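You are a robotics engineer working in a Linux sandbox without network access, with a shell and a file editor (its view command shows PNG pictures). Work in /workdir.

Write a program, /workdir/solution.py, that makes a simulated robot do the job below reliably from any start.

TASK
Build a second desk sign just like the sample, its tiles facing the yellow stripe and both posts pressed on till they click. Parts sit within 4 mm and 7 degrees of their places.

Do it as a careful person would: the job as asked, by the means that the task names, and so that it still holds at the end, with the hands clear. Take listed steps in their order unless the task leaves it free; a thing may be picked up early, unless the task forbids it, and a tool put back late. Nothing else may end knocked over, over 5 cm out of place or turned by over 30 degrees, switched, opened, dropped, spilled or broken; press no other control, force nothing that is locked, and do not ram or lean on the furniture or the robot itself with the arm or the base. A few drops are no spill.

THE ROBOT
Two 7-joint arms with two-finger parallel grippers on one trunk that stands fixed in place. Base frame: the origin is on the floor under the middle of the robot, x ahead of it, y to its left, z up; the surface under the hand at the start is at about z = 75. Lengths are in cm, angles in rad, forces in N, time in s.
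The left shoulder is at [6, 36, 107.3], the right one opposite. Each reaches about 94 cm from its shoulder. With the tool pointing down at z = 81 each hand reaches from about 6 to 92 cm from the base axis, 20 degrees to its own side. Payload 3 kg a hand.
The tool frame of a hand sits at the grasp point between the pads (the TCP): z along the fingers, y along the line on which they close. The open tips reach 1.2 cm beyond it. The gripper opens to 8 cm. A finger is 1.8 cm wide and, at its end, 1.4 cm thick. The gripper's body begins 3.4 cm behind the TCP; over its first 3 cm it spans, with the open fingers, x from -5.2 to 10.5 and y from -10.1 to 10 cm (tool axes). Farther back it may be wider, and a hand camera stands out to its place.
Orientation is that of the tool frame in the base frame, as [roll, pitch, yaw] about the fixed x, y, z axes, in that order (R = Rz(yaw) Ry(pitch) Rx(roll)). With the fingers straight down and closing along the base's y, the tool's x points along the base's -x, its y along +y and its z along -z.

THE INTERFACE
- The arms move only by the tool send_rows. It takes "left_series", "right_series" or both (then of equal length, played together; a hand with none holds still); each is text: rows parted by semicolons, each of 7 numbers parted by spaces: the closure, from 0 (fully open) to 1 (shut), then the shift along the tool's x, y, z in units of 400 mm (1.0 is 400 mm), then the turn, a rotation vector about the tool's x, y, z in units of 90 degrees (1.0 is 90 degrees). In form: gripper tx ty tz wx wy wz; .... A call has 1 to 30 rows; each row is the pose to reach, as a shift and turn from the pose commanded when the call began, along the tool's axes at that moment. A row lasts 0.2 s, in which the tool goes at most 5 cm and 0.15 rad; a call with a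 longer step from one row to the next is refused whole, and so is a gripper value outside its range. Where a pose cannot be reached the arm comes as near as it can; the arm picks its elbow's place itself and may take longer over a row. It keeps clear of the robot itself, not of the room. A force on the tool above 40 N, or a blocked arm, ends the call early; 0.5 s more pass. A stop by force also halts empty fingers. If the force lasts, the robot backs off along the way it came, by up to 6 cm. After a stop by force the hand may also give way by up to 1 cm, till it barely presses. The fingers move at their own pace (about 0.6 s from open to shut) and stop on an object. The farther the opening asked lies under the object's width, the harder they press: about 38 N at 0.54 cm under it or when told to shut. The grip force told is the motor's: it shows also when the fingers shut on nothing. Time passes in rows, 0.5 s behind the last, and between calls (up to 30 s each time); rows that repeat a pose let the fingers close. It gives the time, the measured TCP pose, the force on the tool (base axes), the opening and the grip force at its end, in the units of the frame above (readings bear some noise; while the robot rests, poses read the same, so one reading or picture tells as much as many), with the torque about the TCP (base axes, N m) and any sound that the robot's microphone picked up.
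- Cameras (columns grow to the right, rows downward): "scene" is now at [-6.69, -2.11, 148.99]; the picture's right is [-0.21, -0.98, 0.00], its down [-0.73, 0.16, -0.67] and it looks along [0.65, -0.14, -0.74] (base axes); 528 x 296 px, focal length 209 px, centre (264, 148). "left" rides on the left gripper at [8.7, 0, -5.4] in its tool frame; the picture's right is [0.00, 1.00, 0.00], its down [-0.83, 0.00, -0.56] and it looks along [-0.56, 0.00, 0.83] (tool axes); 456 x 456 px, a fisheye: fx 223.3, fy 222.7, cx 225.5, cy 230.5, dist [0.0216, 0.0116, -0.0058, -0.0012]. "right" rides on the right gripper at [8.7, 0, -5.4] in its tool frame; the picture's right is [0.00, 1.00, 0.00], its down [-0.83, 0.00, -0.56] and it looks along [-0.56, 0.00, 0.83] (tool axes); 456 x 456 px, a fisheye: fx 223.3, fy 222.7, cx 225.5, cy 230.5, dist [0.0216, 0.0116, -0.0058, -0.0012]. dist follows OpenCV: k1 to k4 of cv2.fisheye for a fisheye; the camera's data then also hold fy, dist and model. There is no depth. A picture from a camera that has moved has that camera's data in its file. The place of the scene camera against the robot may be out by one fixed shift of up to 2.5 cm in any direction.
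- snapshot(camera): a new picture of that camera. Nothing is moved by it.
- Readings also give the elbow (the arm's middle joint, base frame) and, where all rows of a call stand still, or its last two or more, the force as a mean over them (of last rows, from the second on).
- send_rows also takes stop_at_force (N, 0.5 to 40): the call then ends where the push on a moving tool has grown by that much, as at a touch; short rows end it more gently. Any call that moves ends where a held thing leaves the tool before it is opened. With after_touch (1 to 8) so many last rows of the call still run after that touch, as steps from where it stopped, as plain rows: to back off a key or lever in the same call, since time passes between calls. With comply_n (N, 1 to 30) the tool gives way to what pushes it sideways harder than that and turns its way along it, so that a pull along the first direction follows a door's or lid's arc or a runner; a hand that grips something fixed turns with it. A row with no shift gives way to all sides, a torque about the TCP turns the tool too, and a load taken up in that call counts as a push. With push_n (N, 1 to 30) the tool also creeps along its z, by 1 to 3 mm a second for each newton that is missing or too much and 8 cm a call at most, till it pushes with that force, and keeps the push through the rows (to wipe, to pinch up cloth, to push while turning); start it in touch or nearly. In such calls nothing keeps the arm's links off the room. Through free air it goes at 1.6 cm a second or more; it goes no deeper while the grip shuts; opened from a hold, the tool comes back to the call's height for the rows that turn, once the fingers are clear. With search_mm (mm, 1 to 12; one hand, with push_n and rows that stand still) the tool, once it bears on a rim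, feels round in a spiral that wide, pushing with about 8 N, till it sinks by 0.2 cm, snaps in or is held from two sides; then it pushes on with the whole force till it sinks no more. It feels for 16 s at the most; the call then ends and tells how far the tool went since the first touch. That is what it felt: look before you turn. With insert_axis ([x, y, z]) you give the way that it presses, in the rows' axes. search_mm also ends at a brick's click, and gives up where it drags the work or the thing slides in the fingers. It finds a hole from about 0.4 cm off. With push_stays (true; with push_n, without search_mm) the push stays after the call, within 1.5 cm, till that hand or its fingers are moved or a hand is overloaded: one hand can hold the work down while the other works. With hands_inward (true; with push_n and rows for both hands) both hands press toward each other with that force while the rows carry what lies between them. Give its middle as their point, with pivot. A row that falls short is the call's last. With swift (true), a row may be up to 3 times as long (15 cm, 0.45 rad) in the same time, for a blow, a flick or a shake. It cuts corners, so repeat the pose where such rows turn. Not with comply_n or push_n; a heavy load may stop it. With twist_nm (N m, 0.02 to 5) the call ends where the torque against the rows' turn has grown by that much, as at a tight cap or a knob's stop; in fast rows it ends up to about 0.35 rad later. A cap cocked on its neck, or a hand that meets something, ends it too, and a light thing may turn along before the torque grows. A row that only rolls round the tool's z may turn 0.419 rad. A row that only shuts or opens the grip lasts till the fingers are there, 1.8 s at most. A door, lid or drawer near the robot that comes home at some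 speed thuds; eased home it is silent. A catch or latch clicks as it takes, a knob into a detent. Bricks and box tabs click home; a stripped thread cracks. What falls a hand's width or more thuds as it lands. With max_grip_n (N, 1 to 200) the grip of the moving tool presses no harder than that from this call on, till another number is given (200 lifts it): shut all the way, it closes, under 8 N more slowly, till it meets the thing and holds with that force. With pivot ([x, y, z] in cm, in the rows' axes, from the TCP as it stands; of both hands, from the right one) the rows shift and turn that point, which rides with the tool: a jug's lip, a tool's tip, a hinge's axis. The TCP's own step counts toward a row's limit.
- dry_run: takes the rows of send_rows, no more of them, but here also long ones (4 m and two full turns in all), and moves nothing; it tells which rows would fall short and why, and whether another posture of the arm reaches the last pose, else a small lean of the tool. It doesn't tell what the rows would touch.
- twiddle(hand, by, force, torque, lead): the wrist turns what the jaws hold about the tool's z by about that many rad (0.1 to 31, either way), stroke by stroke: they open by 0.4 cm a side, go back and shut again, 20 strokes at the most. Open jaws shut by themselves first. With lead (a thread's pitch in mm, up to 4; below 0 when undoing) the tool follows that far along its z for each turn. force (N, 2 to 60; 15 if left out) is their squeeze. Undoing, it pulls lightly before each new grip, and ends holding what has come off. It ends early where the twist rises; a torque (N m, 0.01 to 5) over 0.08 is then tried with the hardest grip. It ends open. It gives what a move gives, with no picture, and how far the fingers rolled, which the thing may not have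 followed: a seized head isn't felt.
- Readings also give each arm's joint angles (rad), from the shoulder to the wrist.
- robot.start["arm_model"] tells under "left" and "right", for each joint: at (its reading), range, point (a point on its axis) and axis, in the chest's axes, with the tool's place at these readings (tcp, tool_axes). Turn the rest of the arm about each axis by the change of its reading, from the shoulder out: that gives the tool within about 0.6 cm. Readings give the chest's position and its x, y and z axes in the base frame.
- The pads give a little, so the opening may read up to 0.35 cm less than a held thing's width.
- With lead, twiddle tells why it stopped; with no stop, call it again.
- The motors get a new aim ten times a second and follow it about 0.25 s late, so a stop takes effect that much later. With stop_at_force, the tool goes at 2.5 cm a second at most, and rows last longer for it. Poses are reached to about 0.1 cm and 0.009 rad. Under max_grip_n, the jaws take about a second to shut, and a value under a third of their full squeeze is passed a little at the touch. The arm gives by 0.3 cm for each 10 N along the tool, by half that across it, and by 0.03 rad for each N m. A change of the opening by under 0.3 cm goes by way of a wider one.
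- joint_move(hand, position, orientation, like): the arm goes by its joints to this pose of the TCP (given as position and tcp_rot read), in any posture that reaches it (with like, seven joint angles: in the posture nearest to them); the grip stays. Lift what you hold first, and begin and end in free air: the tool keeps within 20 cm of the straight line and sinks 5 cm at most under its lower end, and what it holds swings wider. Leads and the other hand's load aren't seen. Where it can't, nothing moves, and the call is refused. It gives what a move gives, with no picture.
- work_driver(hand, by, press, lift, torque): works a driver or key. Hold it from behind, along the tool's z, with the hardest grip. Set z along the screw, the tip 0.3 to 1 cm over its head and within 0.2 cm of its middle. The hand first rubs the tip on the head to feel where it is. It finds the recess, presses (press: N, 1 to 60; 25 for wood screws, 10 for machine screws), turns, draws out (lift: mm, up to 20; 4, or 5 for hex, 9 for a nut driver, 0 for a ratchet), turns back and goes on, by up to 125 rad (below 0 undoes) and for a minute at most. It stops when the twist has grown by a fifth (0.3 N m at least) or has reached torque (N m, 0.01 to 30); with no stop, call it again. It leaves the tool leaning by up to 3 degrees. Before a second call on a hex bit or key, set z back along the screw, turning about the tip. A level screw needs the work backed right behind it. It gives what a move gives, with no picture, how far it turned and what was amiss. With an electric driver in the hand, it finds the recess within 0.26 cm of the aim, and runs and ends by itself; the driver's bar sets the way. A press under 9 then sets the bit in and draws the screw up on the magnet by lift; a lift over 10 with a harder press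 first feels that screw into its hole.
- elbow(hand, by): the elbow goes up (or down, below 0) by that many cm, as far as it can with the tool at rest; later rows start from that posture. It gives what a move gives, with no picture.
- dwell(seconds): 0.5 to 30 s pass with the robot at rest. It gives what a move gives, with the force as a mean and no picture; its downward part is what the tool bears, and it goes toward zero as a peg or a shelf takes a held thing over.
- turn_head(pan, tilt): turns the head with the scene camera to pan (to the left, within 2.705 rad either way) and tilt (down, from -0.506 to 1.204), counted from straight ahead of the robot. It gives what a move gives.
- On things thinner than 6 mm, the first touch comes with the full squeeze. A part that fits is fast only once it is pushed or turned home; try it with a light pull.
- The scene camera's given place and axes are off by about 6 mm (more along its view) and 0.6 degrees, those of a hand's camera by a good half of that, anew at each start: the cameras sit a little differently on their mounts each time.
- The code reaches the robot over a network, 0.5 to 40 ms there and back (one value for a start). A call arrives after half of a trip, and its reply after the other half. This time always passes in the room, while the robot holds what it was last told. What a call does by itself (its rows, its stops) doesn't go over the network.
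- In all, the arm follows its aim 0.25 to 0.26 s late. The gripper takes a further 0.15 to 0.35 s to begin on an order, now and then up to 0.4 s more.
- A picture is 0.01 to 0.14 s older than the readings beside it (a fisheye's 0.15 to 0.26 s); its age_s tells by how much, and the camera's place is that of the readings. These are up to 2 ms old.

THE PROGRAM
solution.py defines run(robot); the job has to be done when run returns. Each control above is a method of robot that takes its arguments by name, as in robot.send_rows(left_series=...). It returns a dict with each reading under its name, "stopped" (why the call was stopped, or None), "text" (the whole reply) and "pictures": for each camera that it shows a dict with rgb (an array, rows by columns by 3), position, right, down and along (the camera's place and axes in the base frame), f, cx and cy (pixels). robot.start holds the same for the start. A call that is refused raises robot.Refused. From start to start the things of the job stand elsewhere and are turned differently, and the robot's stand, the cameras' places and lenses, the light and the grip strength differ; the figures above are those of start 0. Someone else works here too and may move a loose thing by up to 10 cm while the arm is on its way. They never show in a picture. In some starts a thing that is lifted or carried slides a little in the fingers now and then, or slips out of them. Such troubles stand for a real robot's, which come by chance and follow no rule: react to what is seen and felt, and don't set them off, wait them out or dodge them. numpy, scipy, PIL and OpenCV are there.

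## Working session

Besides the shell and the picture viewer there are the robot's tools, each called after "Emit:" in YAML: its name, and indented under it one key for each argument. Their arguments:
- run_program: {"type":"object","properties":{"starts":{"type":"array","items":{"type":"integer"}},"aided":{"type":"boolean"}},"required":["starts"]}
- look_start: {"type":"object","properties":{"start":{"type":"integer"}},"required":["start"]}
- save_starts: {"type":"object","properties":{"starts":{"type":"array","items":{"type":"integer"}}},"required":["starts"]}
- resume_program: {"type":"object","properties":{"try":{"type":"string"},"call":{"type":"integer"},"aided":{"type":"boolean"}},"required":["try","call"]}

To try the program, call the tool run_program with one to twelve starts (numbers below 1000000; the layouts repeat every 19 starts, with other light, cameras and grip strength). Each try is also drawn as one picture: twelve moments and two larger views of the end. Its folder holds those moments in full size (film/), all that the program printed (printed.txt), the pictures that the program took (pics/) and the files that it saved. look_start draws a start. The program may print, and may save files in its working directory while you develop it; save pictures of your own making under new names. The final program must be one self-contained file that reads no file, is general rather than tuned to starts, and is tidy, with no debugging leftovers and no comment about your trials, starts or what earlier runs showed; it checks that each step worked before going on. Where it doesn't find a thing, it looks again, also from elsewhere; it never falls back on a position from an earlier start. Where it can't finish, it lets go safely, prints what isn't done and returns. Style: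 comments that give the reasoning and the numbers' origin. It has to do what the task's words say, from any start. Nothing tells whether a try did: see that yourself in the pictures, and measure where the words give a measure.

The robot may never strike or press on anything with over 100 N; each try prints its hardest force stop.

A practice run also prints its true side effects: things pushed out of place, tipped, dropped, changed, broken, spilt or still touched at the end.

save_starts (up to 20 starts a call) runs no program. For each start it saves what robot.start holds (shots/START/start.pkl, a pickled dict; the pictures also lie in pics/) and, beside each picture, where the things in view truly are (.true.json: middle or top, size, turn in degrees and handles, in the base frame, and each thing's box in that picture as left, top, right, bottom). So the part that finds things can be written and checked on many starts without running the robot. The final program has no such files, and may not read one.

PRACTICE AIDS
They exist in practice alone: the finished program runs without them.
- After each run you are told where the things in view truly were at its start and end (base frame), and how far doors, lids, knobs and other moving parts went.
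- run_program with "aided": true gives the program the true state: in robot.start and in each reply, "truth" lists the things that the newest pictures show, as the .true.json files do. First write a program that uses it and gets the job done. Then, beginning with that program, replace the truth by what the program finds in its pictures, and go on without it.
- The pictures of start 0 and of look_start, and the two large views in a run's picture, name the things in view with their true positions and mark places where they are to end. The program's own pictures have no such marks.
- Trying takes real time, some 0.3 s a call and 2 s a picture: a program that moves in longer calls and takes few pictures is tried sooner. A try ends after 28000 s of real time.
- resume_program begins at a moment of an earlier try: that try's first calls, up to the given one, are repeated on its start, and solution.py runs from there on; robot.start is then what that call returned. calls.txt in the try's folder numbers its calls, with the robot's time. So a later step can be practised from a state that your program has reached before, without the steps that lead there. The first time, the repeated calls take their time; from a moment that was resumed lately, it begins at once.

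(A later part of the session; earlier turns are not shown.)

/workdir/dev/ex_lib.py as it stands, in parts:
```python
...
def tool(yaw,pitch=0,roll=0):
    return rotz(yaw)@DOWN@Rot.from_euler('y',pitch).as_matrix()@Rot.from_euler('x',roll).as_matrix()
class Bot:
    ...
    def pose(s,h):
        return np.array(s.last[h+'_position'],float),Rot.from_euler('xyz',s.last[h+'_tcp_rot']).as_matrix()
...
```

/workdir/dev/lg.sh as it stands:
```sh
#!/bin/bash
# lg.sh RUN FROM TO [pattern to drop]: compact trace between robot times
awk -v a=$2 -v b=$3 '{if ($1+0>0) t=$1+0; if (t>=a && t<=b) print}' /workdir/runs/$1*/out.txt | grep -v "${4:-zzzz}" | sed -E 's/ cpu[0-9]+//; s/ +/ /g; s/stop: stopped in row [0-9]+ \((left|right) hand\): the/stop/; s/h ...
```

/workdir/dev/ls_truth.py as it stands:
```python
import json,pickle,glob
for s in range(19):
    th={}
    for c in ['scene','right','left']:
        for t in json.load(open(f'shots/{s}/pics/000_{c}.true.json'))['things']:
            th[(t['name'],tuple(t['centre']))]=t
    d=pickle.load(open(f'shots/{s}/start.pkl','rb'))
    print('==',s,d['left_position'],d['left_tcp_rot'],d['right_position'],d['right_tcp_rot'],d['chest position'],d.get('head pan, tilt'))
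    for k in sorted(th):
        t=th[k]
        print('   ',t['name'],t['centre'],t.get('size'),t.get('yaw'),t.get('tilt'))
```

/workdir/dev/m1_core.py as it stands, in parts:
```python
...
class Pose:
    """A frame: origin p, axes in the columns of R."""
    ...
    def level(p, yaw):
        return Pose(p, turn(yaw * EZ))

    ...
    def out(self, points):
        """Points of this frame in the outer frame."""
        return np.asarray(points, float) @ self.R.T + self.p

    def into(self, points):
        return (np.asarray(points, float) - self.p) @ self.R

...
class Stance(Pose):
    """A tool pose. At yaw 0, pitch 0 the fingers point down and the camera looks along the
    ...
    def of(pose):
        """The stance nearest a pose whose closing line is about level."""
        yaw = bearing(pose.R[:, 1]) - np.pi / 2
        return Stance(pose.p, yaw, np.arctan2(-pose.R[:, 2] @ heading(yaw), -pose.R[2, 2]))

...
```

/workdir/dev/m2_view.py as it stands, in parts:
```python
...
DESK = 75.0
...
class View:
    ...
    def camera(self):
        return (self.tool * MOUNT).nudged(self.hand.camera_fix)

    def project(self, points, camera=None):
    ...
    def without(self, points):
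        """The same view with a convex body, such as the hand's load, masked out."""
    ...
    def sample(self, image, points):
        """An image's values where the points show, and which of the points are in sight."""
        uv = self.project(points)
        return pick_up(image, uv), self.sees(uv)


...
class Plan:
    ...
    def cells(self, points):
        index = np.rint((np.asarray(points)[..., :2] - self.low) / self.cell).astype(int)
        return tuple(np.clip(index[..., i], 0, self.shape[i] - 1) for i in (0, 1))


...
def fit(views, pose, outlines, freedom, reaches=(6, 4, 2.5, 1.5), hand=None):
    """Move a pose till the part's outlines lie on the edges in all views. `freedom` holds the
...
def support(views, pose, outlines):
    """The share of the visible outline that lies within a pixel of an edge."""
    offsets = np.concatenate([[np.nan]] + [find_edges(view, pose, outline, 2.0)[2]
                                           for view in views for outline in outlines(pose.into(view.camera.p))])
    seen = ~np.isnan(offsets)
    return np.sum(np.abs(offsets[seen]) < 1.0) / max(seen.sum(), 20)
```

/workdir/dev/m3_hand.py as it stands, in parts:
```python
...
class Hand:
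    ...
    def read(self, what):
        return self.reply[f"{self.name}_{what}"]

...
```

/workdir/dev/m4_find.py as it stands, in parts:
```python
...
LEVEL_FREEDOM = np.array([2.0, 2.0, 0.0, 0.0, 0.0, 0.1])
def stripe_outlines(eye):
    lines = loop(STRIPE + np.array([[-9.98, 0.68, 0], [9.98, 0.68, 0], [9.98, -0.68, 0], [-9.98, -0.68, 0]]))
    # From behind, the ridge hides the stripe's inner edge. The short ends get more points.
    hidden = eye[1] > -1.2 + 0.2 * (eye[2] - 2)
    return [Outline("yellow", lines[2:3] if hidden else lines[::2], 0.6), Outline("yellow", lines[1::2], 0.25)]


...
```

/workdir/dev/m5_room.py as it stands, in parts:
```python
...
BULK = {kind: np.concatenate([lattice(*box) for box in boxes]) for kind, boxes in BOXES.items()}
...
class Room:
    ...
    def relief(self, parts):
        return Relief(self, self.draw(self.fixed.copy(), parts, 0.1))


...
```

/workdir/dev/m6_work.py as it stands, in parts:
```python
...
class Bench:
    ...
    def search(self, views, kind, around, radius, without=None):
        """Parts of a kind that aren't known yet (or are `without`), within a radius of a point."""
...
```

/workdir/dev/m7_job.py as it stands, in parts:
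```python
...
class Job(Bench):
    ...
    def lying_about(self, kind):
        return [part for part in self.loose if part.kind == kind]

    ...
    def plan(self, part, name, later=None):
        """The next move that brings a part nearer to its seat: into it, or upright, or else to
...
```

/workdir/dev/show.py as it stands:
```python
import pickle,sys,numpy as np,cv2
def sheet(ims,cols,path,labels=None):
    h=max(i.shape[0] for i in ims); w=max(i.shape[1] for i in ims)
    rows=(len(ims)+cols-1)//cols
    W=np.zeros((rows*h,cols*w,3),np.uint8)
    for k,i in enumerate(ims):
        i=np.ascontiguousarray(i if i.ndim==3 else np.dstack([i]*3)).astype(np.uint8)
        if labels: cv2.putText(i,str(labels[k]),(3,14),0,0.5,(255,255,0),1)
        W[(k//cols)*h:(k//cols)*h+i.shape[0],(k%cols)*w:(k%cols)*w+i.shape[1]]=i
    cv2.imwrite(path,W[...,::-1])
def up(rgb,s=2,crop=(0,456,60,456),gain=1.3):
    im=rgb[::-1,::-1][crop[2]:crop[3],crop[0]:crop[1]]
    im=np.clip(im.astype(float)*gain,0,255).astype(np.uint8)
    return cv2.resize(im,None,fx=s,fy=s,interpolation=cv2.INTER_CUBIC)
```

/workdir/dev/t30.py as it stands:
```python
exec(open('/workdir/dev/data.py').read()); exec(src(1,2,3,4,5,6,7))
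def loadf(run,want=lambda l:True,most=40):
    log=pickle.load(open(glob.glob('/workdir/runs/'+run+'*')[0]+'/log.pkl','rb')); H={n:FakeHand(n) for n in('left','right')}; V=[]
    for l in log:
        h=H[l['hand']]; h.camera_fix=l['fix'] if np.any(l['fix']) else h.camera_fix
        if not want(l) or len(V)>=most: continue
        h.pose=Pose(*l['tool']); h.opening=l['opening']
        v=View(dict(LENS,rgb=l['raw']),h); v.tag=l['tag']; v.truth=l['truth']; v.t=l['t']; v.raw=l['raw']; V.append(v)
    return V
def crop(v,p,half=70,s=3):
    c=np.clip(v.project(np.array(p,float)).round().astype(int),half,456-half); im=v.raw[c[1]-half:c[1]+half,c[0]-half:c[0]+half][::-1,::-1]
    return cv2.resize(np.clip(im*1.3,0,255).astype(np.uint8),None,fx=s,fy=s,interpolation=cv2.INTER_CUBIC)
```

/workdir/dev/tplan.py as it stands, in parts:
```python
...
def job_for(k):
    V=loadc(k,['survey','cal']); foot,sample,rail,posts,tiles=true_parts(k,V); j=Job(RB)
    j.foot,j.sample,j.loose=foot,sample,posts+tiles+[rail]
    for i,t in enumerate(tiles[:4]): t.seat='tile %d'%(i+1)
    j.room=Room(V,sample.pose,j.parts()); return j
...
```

View /tmp/a.png

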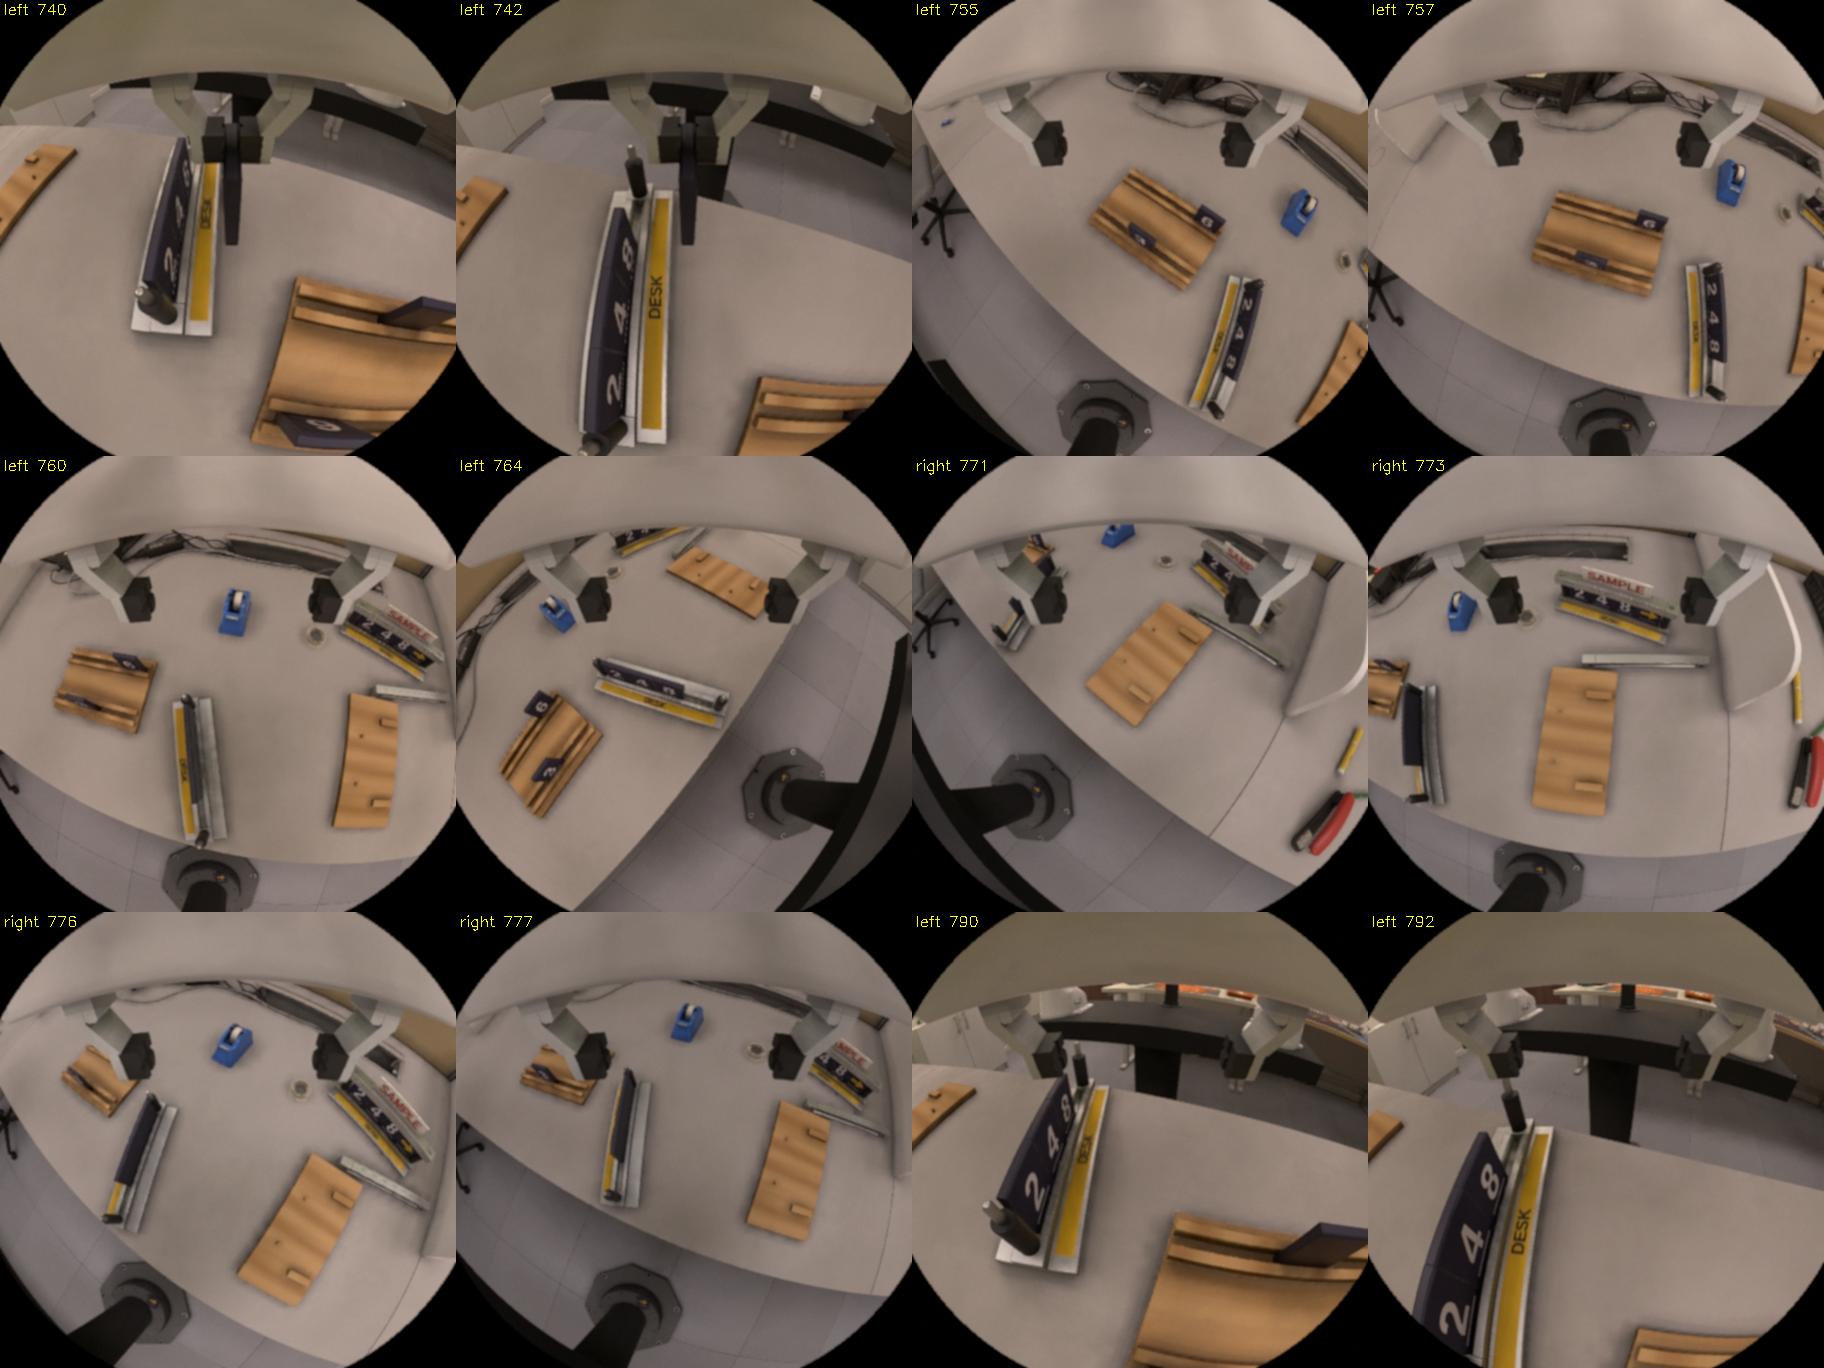

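```bash
cd /workdir/dev; W=200 ./lg.sh 023_start140 670 900 | grep -v '^ *\(tile\|post\|sample\|foot\)' | grep -v 'sits'; echo ======; W=200 ./lg.sh 023_start146 700 900 | grep -v '^ *\(tile\|post\|sample\|foot\)' | grep -v sits
```

```text
 672.8 = locate_foot P[71.8 -0.27 75.] y87.6
 672.8 mount rail@[63.69 17.47 75.8] y-88 up[-0. 0. 1.] s0.79 rail
 680.8 = examine rail@[63.4 17.54 75.8] y-88 up[-0. -0. 1.] s0.67
 680.8 pick Move(mount left S[63.4 17.54 76.5] y-88 p0.00 w2.2 o4.0 -> S[71.8 -0.27 82.3] y-92 p-0.00 c1.5)
 695.0 = pick opening 2.20
 702.0 = locate_foot P[71.8 -0.27 75.] y87.6 NOT FOUND
 704.7 = locate_foot P[71.8 -0.27 75.] y87.6 NOT FOUND
 704.7 !! TROUBLE the foot is not where it was seen
 704.7 free_hands
 704.7 put_down left P[60. 17.5 75.8] y-92.4
 722.6 survey 1
 762.7 = locate_foot P[71.77 -0.28 75.] y87.4
 769.4 = survey 
 rail@[60. 17.5 75.8] y-92 up[0. 0. 1.] s0.67
 769.4 place_foot
 769.4 mount rail@[60. 17.5 75.8] y-92 up[0. 0. 1.] s0.67 rail
 780.5 = examine rail@[59.84 17.7 75.8] y-92 up[0. -0. 1.] s0.85
 780.5 pick Move(mount right S[59.84 17.7 76.5] y88 p0.00 w2.2 o4.0 -> S[71.77 -0.28 82.3] y87 p-0.00 c1.8)
 793.0 !! TROUBLE the fingers did not close on the rail as they should
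 793.0 free_hands
 803.2 survey 2
 843.3 = locate_foot P[71.76 -0.28 75.] y87.4
 872.2 = search rail r16: rail@[54.85 13.7 75.8] y87 up[-0. -0. 1.] s0.35 | rail@[54.85 13.72 75.8] y87 up[0. -0. 1.] s0.35
 872.2 = search rail r100: rail@[54.73 11.31 75.8] y87 up[0. -0. 1.] s0.84 | rail@[54.73 11.3 75.8] y87 up[0. -0. 1.] s0.84
 872.2 = survey 
 rail@[54.73 11.31 75.8] y87 up[0. -0. 1.] s0.84
 872.2 place_foot
 872.2 mount rail@[54.73 11.31 75.8] y87 up[0. -0. 1.] s0.84 rail
 895.0 = examine rail@[54.71 11.32 75.8] y87 up[0. 0. 1.] s0.71
 895.0 pick Move(mount left S[54.71 11.32 76.5] y267 p0.00 w2.2 o4.0 -> S[71.76 -0.28 82.3] y-93 p-0.00 c1.5)
======
 703.2 = locate_foot P[53.8 4.75 75.] y103.2
 703.2 mount rail@[65. 10. 75.8] y-51 up[-0. -0. 1.] s0.85 rail
 710.2 = examine rail@[64.93 10. 75.8] y-51 up[-0. 0. 1.] s0.83
 710.2 pick Move(mount left S[65.56 9.23 76.5] y-51 p0.00 w2.2 o4.0 -> S[54.03 3.77 82.3] y-77 p-0.00 c1.8)
 722.0 = pick opening 2.17
 723.1 !! TROUBLE the rail slipped out of the left hand
 723.1 free_hands
 723.9 * call 459 stop held thing left  [65.54 9.26 80.38] F [0.4 0.4 0.]
 730.1 survey 2
 768.2 = locate_foot P[53.8 4.76 75.] y103.2
 789.8 = search rail r16: rail@[65.31 10.18 75.8] y134 up[0. -0. 1.] s0.83 | rail@[65.31 10.18 75.8] y134 up[0. 0. 1.] s0.82
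 789.8 = survey 
 rail@[65.31 10.18 75.8] y134 up[0. -0. 1.] s0.83
 789.8 place_foot
 789.8 mount rail@[65.31 10.18 75.8] y134 up[0. -0. 1.] s0.83 rail
 806.6 = examine rail@[65.35 10.16 75.8] y134 up[0. -0. 1.] s0.81
 806.6 pick Move(mount left S[65.35 10.16 76.5] y-46 p0.00 w2.2 o4.0 -> S[53.8 4.76 82.3] y-77 p-0.00 c1.7)
 817.9 !! TROUBLE the fingers did not close on the rail as they should
 817.9 free_hands
 824.8 survey 3
 862.5 = locate_foot P[53.84 4.76 75.] y103.2
 884.4 = search rail r16: rail@[64.67 3.4 75.8] y133 up[0. -0. 1.] s0.33 | rail@[64.68 3.39 75.8] y133 up[0. -0. 1.] s0.33
 884.4 = search rail r100: rail@[66.17 1.8 75.8] y133 up[0. -0. 1.] s0.88 | rail@[66.17 1.8 75.8] y133 up[0. -0. 1.] s0.88
 884.4 = survey 
 rail@[66.17 1.8 75.8] y133 up[0. -0. 1.] s0.88
 884.4 place_foot
 884.4 mount rail@[66.17 1.8 75.8] y133 up[0. -0. 1.] s0.88 rail
```

```bash
cd /workdir/dev; W=200 ./lg.sh 023_start143 110 420 | grep -v '^ *\(tile\|sample\)' | grep -v 'sits\|work_in\|enter'; echo ...; W=200 ./lg.sh 023_start143 715 830 | grep -v '^ *\(tile\|post\|sample\|foot\)' | grep -v sits
```

```text
 121.5 = match_tiles 0.96/0.79 0.98/0.80 0.98/0.91 0.98/0.64
 121.5 = survey 
 foot@[79.66 6.13 75.] y-136 up[0. 0. 1.] s1.00
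 post@[71.87 -31.88 76.8] y2 up[0. 0. 1.] s0.93
 post@[88.26 -13.01 76.8] y5 up[0. 0. 1.] s0.93
 rail@[66.49 -13.62 77.] y166 up[-0. -0. 1.] s0.90
 121.5 place_foot
 121.5 mount post@[88.26 -13.01 76.8] y5 up[0. 0. 1.] s0.93 left post
 137.7 = search post r2.5: post@[88.31 -12.9 76.8] y-6 up[0. 0. 1.] s0.82
 137.7 = examine post@[88.32 -12.9 76.8] y-8 up[0. 0. 1.] s0.83
 137.7 pick Move(put right S[88.32 -12.9 77.8] y45 p-0.60 w1.6 o3.4 -> S[70. 12.5 77.8] y45 p-0.60 c3.0)
 156.2 = pick opening 1.49
 156.2 put_down right P[70. 12.5 76.8] y-7.7
 185.9 = search post r2.5: post@[70.05 12.49 76.8] y92 up[0. -0. -1.] s0.83
 185.9 = examine post@[70.04 12.49 76.8] y-15 up[0. 0. 1.] s0.77
 185.9 pick Move(mount left S[70.04 12.49 77.8] y0 p-0.33 w1.6 o3.4 -> S[86.83 12.96 79.8] y-2 p-0.33 c2.0)
 200.8 = pick opening 1.53
 205.4 = locate_foot P[82.02 10.8 75.] y-137.2
 205.4 = end_offset -0.02
 205.4 = check_load P[0.34 -0. 0.97] y-164.7
 219.9 * call 109 stop: None heard: snap [89.33 17.45 79.86] F [-1.4 -1.9 2.7]
 235.3 = locate_foot P[82.02 10.81 75.] y-137.0
 235.3 mount post@[71.87 -31.88 76.8] y2 up[0. 0. 1.] s0.93 right post
 249.0 = examine post@[72. -31.84 76.8] y4 up[0. 0. 1.] s0.86
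 249.0 pick Move(mount right S[72. -31.84 77.8] y15 p-0.17 w1.6 o3.4 -> S[74.78 4.06 79.8] y24 p-0.17 c0.7)
 262.5 = pick opening 1.51
 269.2 = locate_foot P[81.95 10.72 75.] y-137.4
 269.2 = end_offset 0.00
 269.2 = check_load P[0.18 0. 0.97] y-169.0
 285.8 * call 158 stop: None heard: snap [74.77 4.08 79.83] F [-0.4 -2.3 2.1]
 300.2 = locate_foot P[81.98 10.74 75.] y-137.4
 300.2 mount tile[tile 1]@[72.35 25.76 79.] y-78 up[0. 0. 1.] s0.66 tile 1
 317.9 = search tile r2.5: tile@[72.36 25.77 79.] y103 up[0. 0. 1.] s0.81
 317.9 = examine tile[tile 1]@[72.35 25.78 79.] y-77 up[0. 0. 1.] s0.78 prints 0.36 0.77 0.61 0.68 0.86 *0.99
 317.9 !! TROUBLE there is no way to bring the part for 'tile 1' to its seat
 317.9 free_hands
 324.6 survey 1
 362.9 = locate_foot P[81.98 10.83 75.] y-137.3
 388.3 = search tile r16: tile@[72.4 25.72 79.] y101 up[0. 0. 1.] s0.49
 388.3 = search tile r100: tile@[101.95 50.57 76.49] y-164 up[0.56 0.83 -0.01] s0.55 | tile@[72.4 25.72 79.] y101 up[0. 0. 1.] s0.46
 388.3 = survey 
 foot@[81.98 10.83 75.] y-137 up[0. 0. 1.] s1.00
 rail@[66.49 -13.62 77.] y166 up[-0. -0. 1.] s0.90
 post@[89.25 17.55 78.8] y-17 up[0. 0. 1.] s1.00
 post@[74.71 4.11 78.8] y13 up[0. 0. 1.] s1.00
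 388.3 place_foot
 406.0 = locate_foot P[82. 10.7 75.] y-137.6
 406.0 pick Move(put left S[81.98 10.83 77.48] y-137 p0.17 w2.4 o4.2 -> S[75. 12.5 77.48] y-137 p0.17 c3.7)
...
 718.1 = locate_foot P[75.02 12.58 75.] y-137.6
 718.1 mount rail@[66.49 -13.62 77.] y166 up[-0. -0. 1.] s0.90 rail
 730.4 = examine rail@[66.69 -13.63 77.] y166 up[0. -0. 1.] s0.77
 730.4 pick Move(mount left S[66.69 -13.63 77.83] y-14 p-0.17 w2.2 o4.0 -> S[75.02 12.58 82.43] y42 p-0.17 c2.5)
 738.4 !! TROUBLE the fingers met something on their way down
 738.4 free_hands
 746.7 survey 2
 787.3 = locate_foot P[75.04 12.63 75.] y-137.7
 793.2 = survey 
 bump@[65.99 -16.21 77.03] y-14 up[0. 0. 1.] s1.00
 bump@[67.29 -10.97 77.03] y-14 up[0. 0. 1.] s1.00
 rail@[66.69 -13.63 77.] y166 up[0. -0. 1.] s0.77
 793.2 place_foot
 793.2 mount rail@[66.69 -13.63 77.] y166 up[0. -0. 1.] s0.77 rail
 807.7 = examine rail@[66.42 -13.64 77.] y166 up[-0. 0. 1.] s0.74
 807.7 pick Move(mount left S[62.54 -12.68 77.7] y-194 p0.00 w2.2 o4.0 -> S[72.08 9.94 82.3] y-138 p-0.00 c5.0)
 822.1 = pick opening 2.20
```

```bash
cd /workdir/dev; cat > t51.py <<'EOF'
exec(open('t30.py').read())
from show import *
V=loadf('023_start140',lambda l:695<l['t']<706)
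foot=Pose.level([71.8,-0.27,75],np.radians(87.6))
held=Pose([0,0,0.7],np.diag([-1.,1,-1]))
ims=[]
for v in V:
    w=v.without(v.tool.out(held.out(BULK['rail'])))
    im=v.raw.copy(); im[w.free<.5]//=2
    for o in stripe_outlines(foot.into(v.camera.p)):
        for uv in v.project(foot.out(o.points)): cv2.circle(im,tuple(np.rint(uv).astype(int).tolist()),0,(255,0,0),-1)
    ims.append(up(im,1.5,(0,456,0,456)))
    print(v.t,v.tool.p,foot.into(v.tool.p),Stance.of(v.tool).facing,[support([w],foot,lambda e:stripe_outlines(e)[i:i+1]) for i in (0,1)])
for W in (V[:2],V[2:]):
    W=[v.without(v.tool.out(held.out(BULK['rail']))) for v in W]
    p=fit(W,foot,stripe_outlines,LEVEL_FREEDOM); print(p.p,np.degrees(p.yaw),[support(W,p,lambda e:stripe_outlines(e)[i:i+1]) for i in (0,1)])
sheet(ims,2,'/tmp/a.png')
EOF
python t51.py
```

```text
700.4 [78.98  4.6  85.56] [ 5.17 -6.97 10.56] -1.610569875225481 [np.float64(1.0), np.float64(0.25)]
702.0 [76.45 -1.95 85.54] [-1.48 -4.72 10.54] -1.6106206170327668 [np.float64(0.0), np.float64(0.0)]
703.1 [77.56 -0.7  85.43] [-0.19 -5.77 10.43] -1.6105914682832652 [np.float64(0.3333333333333333), np.float64(0.2)]
704.7 [80.54  5.21 85.6 ] [ 5.84 -8.5  10.6 ] -1.619559689981635 [np.float64(0.975), np.float64(0.0)]
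[71.8  -0.28 75.  ] 87.64736130361388 [np.float64(1.0), np.float64(0.25)]
[71.72 -0.35 75.  ] 87.5721276464792 [np.float64(1.0), np.float64(0.25)]
```

View /tmp/a.png

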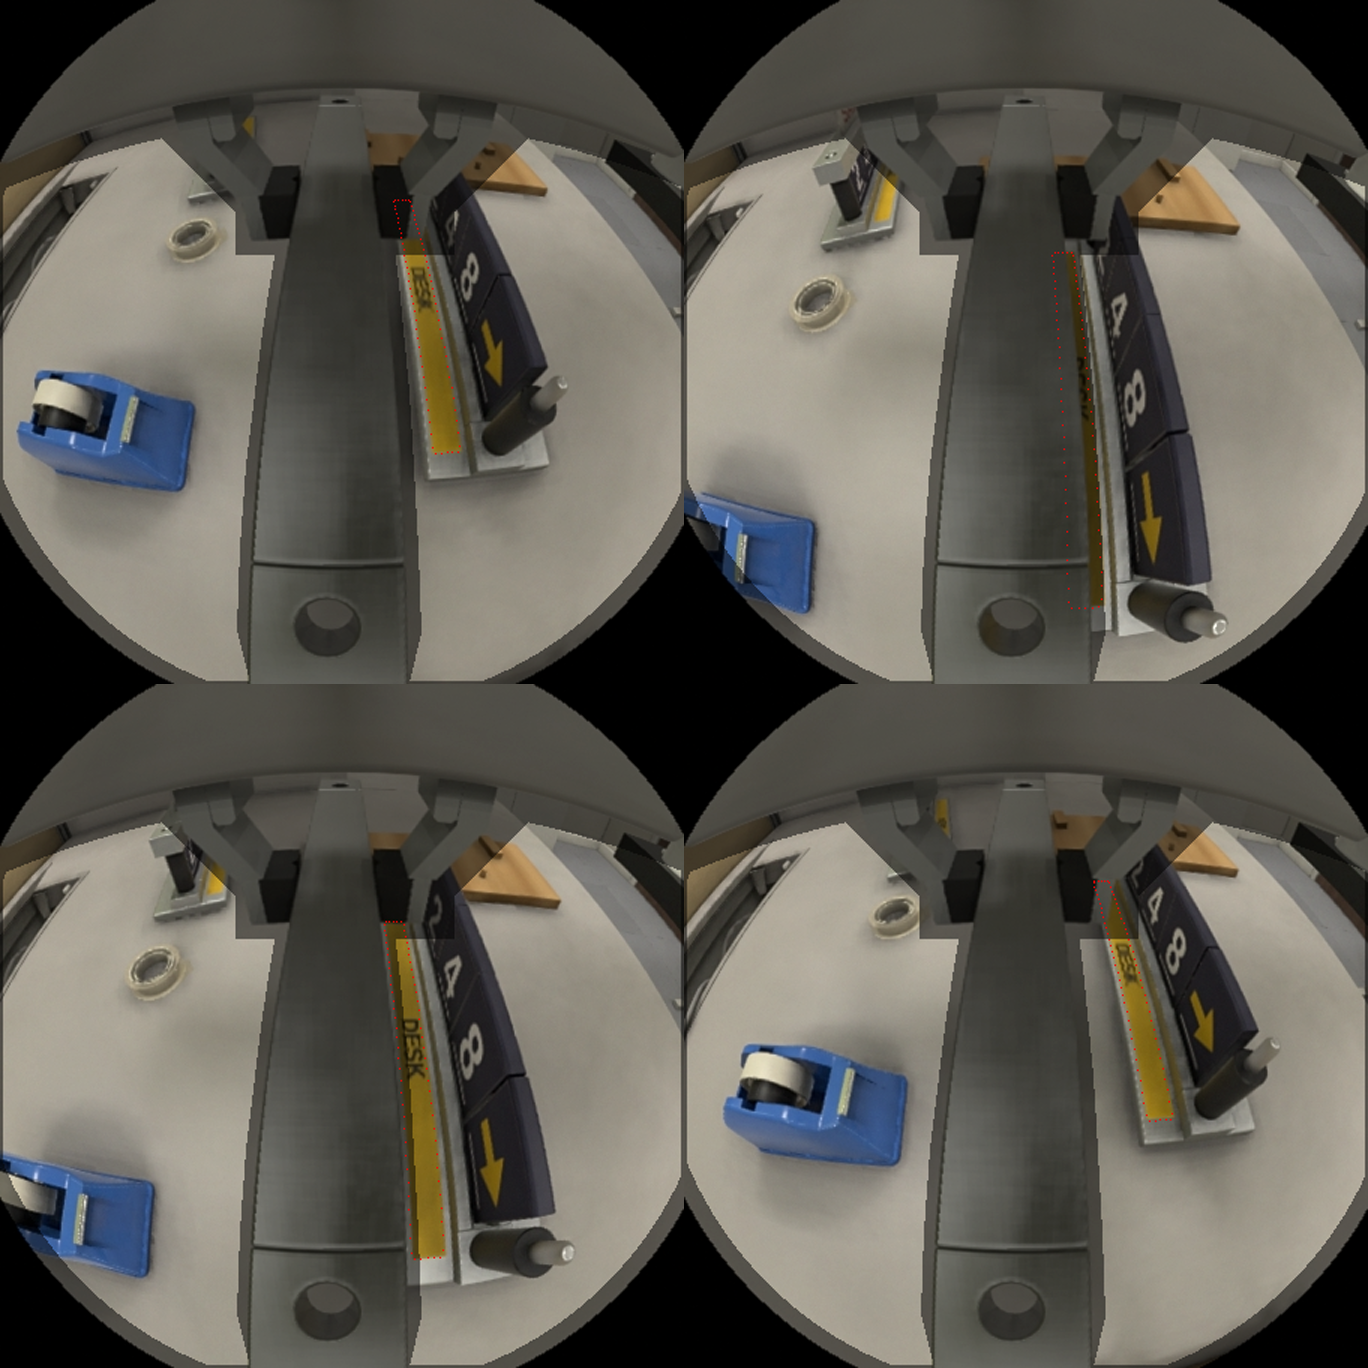

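```bash
cd /workdir/dev; cat > t52.py <<'EOF'
import glob,re,pickle,numpy as np
rows=[]
for d in sorted(glob.glob('/workdir/runs/0[12]*_start*')):
    try: L=open(d+'/out.txt').read().split('\n')
    except: continue
    if int(d.split('/')[-1][:3])<15: continue
    for i,l in enumerate(L):
        m=re.search(r'TROUBLE the (\w+) slipped out',l)
        if not m: continue
        kind=m.group(1); pos=None; found=None; prev=[x for x in L[max(0,i-4):i] if 'slid' in x]
        for x in L[max(0,i-1):i+4]:
            k=re.search(r'call \d+ stop.*\[ *([-\d.]+) +([-\d.]+) +([-\d.]+) *\] F',x)
            if k: pos=np.array(k.groups(),float);break
        for x in L[i:i+30]:
            k=re.search(r'search %s r16: %s@\[ *([-\d.]+) +([-\d.]+) +([-\d.]+) *\].*? s([\d.]+)'%(kind,kind),x)
            if k: found=np.array(k.groups(),float);break
            if '= survey' in x: break
        if pos is not None: rows.append((kind,d.split('/')[-1],l.split()[0],round(pos[2]-75,1),None if found is None else round(np.hypot(*(found[:2]-pos[:2])),1),None if found is None else found[3],'after slide' if prev else ''))
for r in sorted(rows): print(*r)
EOF
python t52.py; python ls_truth.py 2>/dev/null | head -30
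```

```text
foot 015_start84 149.1 7.2 None None 
post 015_start78 337.4 8.5 None None 
post 015_start78 922.7 4.1 1.6 0.91 
post 015_start84 422.7 12.0 1.2 0.83 
post 016_start78 491.4 8.6 6.6 0.85 
post 016_start84 292.8 11.8 2.6 0.84 
post 017_start107 205.4 8.4 8.2 0.72 
post 017_start95 300.2 12.0 2.1 0.79 
post 020_start117 153.7 12.0 3.6 0.85 
post 020_start131 176.7 6.7 1.3 0.92 
post 023_start141 313.9 8.4 12.3 0.85 
post 023_start148 206.1 8.7 15.6 0.71 
rail 015_start84 256.9 5.2 1.4 0.57 
rail 017_start111 1397.6 5.0 0.1 0.87 
rail 019_start96 999.4 4.3 0.2 0.84 
rail 020_start128 931.0 24.3 1.2 0.81 
rail 022_start122 734.3 2.9 0.1 0.87 
rail 023_start141 1046.8 13.1 0.6 0.87 
rail 023_start146 723.1 5.4 0.9 0.83 
tile 016_start78 1073.7 13.9 12.8 0.74 
tile 017_start111 1115.1 13.4 10.7 0.83 
tile 017_start111 303.0 14.4 None None 
tile 017_start111 645.3 13.5 None None 
tile 017_start111 906.9 12.1 4.4 0.67 
tile 017_start95 894.3 14.5 10.5 0.78 
tile 020_start115 491.2 12.1 6.1 0.74 
tile 020_start117 728.4 13.4 5.8 0.94 
tile 020_start117 880.5 7.5 2.1 0.93 
tile 020_start125 341.4 13.8 3.1 0.72 
tile 020_start128 391.2 14.0 7.7 0.77 
tile 022_start122 1067.4 13.5 5.3 0.86 
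tile 022_start122 1218.9 11.9 2.6 0.93 
tile 023_start134 743.7 13.4 None None after slide
```

```bash
cd /workdir/dev; cat tplan.py; cat data.py; cat ed.py; ls -t | head -30
```

```text
exec(open('/workdir/dev/data.py').read()); exec(src(1,2,3,4,5,6,7))
LYING_POST=RESTS['post'][2:]
class RB: start=START
def job_for(k):
    V=loadc(k,['survey','cal']); foot,sample,rail,posts,tiles=true_parts(k,V); j=Job(RB)
    j.foot,j.sample,j.loose=foot,sample,posts+tiles+[rail]
    for i,t in enumerate(tiles[:4]): t.seat='tile %d'%(i+1)
    j.room=Room(V,sample.pose,j.parts()); return j
def sh(m): return 'None' if not m else '%s %s %s p%.2f off%.0f c%.1f'%(m.grip.part.kind,m.how,m.hand.name[0],m.grip.stance.pitch,gap(m.grip.stance.p,m.grip.part.pose.p),m.cost)
if __name__=='__main__':
  for k in map(int,sys.argv[1:]):
    j=job_for(k); t=time.time(); o=[]
    j.examine=j.inspect=j.look_at_foot=lambda *a:None
    def pick(m): o.append(sh(m)); m.grip.part.pose=m.target
    j.pick=pick; j.put_down=lambda *a:None
    def roll(m):
        o.append(sh(m)); r=m.grip.part; way=unit(m.target.p-r.pose.p); r.pose=Pose(r.pose.p*FLAT+.9*way+75.8*EZ,turn(np.pi/2*np.cross(EZ,way))@r.pose.R)
    j.roll=roll
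    def mount(p,n):
        m=j.get_ready(p,n)
        if not m or m.cost>4.5: o.append(n+': '+sh(m))
        j.loose.remove(p); j.mounted[n]=Part(p.kind,Pose(SEATS[n]))
    j.mount=mount; j.review=lambda *a:None; j.build()
    print(k,' | '.join(o),'%.0fs'%(time.time()-t),flush=True)
import pickle,sys,glob,time,os
sys.path.insert(0,'/workdir/dev')
from show import *
def src(*mods): return ''.join(open(f).read() for m in mods for f in glob.glob('/workdir/dev/m%d_*.py'%m))
RUNS={}
for d in sorted(glob.glob('/workdir/runs/01[012]_start*')):
    n=int(d.split('start')[1])
    if n!=19: RUNS[n%19]=d
START=pickle.load(open('/workdir/shots/0/start.pkl','rb'))
LENS={k:START['pictures']['left'][k] for k in('f','fy','cx','cy','dist')}
class FakeHand:
    def __init__(s,name): s.name=name; s.camera_fix=np.zeros(6)
    def measured(s): return s.pose
    def read(s,k): return s.opening
def load(G,k,tags=None):
    log=pickle.load(open((RUNS[k] if isinstance(k,int) else k)+'/log.pkl','rb')); H={n:FakeHand(n) for n in('left','right')}; V=[]
    for l in log:
        if tags and not any(l['tag'].startswith(t) for t in tags): continue
        h=H[l['hand']]; h.pose=G['Pose'](*l['tool']); h.opening=l['opening']
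        v=G['View'](dict(LENS,rgb=l['raw']),h); v.tag=l['tag']; v.truth=l['truth']; V.append(v)
    return V,H
np.set_printoptions(precision=2,suppress=True,linewidth=180)
def TP(v,name,i=0):
    t=v.truth[name][i]; return Pose.level(t['centre'],np.radians(t['yaw']))
def loadc(k,tags=None):
    V,H=load(globals(),k,tags); c=pickle.load(open('/workdir/dev/cal.pkl','rb'))[k]
    for n in H: H[n].camera_fix=c[n]
    return V
def overlay(v,items,centre,half=60,s=4):
    c=v.project(centre).round().astype(int); im=np.clip(np.pad(v.rgb,((200,200),(200,200),(0,0)))*170,0,255).astype(np.uint8)
    c=np.clip(c,-100,550); im=cv2.resize(im[c[1]+200-half:c[1]+200+half,c[0]+200-half:c[0]+200+half],None,fx=s,fy=s,interpolation=cv2.INTER_CUBIC)
    for pose,outl,col in items:
        for o in outl(pose.into(v.camera.p)):
            for u in (v.project(pose.out(o.points))-c+half+.5)*s-.5: cv2.circle(im,tuple(int(round(a)) for a in u),1,col,-1)
    return im
def sample_pose(k):
    T=pickle.load(open(RUNS[k]+'/log.pkl','rb'))[-1]['truth']; t=T['sample sign'][0]; return Pose.level([*t['centre'][:2],75],np.radians(t['yaw']))
def true_parts(k,V):
    T=V[7]; f=TP(T,'sign foot'); foot=Part('foot',Pose(f.p-[0,0,1.5],f.R)); r=T.truth['top rail'][0]
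    rail=Rail(TP(T,'top rail')*Pose([0,0,0],turn(np.pi/2*EX*(r['tilt']>80)))).refine(V); posts=[]
    for t in T.truth['sign post']:
        c=np.array(t['centre'])
        if t['tilt']<5: posts.append(Part('post',Pose(c-[0,0,.9])))
        else: p=find_dark_parts(V,'post',LYING_POST,c-4,c+4,lambda xy:True)[0]; pin_up(V,p); posts.append(p)
    tiles=[Part('tile',TP(T,n)) for n in ('number two tile','number four tile','number eight tile','arrow tile','number three tile','number six tile') if n in T.truth]
    return foot,Part('sample',sample_pose(k)),rail,posts,tiles
def sub(f,a,b):
    s=open(f).read(); assert s.count(a)==1,(f,a[:60],s.count(a)); open(f,'w').write(s.replace(a,b))
def between(f,a,b,new):
    s=open(f).read(); assert s.count(a)==1,(f,a,s.count(a)); i=s.index(a); j=s.index(b,i+1) if b else len(s); open(f,'w').write(s[:i]+new+s[j:])
t52.py
t51.py
t50.py
m5_room.py
dbg.py
m4_find.py
m0_doc.py
m6_work.py
m7_job.py
e6.py
t45.py
t44.py
e5.py
m3_hand.py
e4.py
t43.py
e3.py
t42.py
m2_view.py
e2.py
wr.py
t41.py
t40.py
m1_core.py
e_rail.py
t46.py
tt.py
sm.sh
t35.py
t31.py
```

```bash
cd /workdir/dev; cat > t53.py <<'EOF'
__name__='x'
exec(open('tplan.py').read())
ims=[]
for k in range(19):
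    j=job_for(k); pts=j.foot.pose.out([[x,y,0] for x in (-8,8) for y in (0,-4.5)])
    R=j.room; row=R.desk[:,R.plan.cells(j.foot.pose.p)[1]]; edge=R.plan.xy[row.argmax(),0,0]
    print(k,j.foot.pose.p[:2],round(np.degrees(j.foot.pose.yaw)),'desk from',edge,'minx',pts[:,0].min().round(1),'inland',R.inland[R.plan.cells(pts)].min().round(1),'tiles',R.inland[R.plan.cells(np.array([t.pose.p for t in j.lying_about('tile')[:4]]))].round(0),'sample x',j.sample.pose.p[0].round(0),flush=True)
    h=j.relief().widened[2]-DESK
    im=np.dstack([np.clip(h*30,0,255),R.desk*90+np.clip(h*15,0,160),np.clip(R.inland*10,0,255)]).astype(np.uint8)[::-1,::-1]
    ims.append(cv2.resize(im,None,fx=.7,fy=.7))
sheet(ims,5,'/tmp/a.png',list(range(19)))
EOF
python t53.py
```

```text
0 [ 59.7 -15.8] -84 desk from 50.0 minx 54.4 inland 4.7 tiles [13. 11.  2.  4.] sample x 81.0
1 [62.6  8.3] -161 desk from 51.0 minx 53.6 inland 2.2 tiles [14.  5.  2.  2.] sample x 92.0
2 [57.9 -3.5] -63 desk from 51.5 minx 50.3 inland 0.2 tiles [13.  3.  3.  2.] sample x 90.0
3 [65.5 -5.7] -94 desk from 37.5 minx 60.5 inland 4.8 tiles [8. 7. 2. 2.] sample x 74.0
4 [57.8  0.6] 155 desk from 42.5 minx 50.5 inland 8.2 tiles [14.  9.  2.  2.] sample x 85.0
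5 [59.6  5. ] -101 desk from 50.0 minx 53.7 inland 4.2 tiles [8. 9. 2. 2.] sample x 83.0
6 [41.2  8. ] 102 desk from 37.0 minx 39.5 inland 3.8 tiles [15. 10.  2.  3.] sample x 73.0
7 [71.8 -0.3] 87 desk from 61.25 minx 71.4 inland 10.2 tiles [12.  3.  2.  2.] sample x 91.0
8 [78.9 -8.3] -50 desk from 57.25 minx 70.3 inland 13.2 tiles [13.  4.  2.  2.] sample x 98.0
9 [57.   5.4] -100 desk from 48.25 minx 51.2 inland 0.9 tiles [12.  4.  2.  2.] sample x 90.0
10 [79.6  6.1] -136 desk from 57.5 minx 70.7 inland 6.9 tiles [13.  3.  2.  2.] sample x 97.0
11 [56.8 -0.3] 108 desk from 44.0 minx 54.3 inland 5.6 tiles [12.  3.  3.  1.] sample x 80.0
12 [ 60.7 -17.8] -23 desk from 49.25 minx 51.6 inland 2.3 tiles [14. 11.  3.  5.] sample x 83.0
13 [53.8  4.7] 103 desk from 47.25 minx 52.0 inland 5.0 tiles [11.  2.  3.  2.] sample x 87.0
14 [61.3  1.2] 160 desk from 46.75 minx 53.8 inland 5.9 tiles [6. 7. 2. 2.] sample x 84.0
15 [ 57.5 -10.9] 86 desk from 40.25 minx 56.9 inland 9.1 tiles [13.  5.  2.  2.] sample x 76.0
16 [ 50.3 -10.3] -12 desk from 37.25 minx 41.5 inland 4.0 tiles [ 5. 10.  1.  9.] sample x 76.0
17 [69.8 -4.5] -127 desk from 52.5 minx 61.4 inland 9.3 tiles [1. 6. 1. 2.] sample x 93.0
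18 [69.8 -4.4] 76 desk from 47.5 minx 67.9 inland 15.9 tiles [12. 12.  2.  7.] sample x 84.0
```

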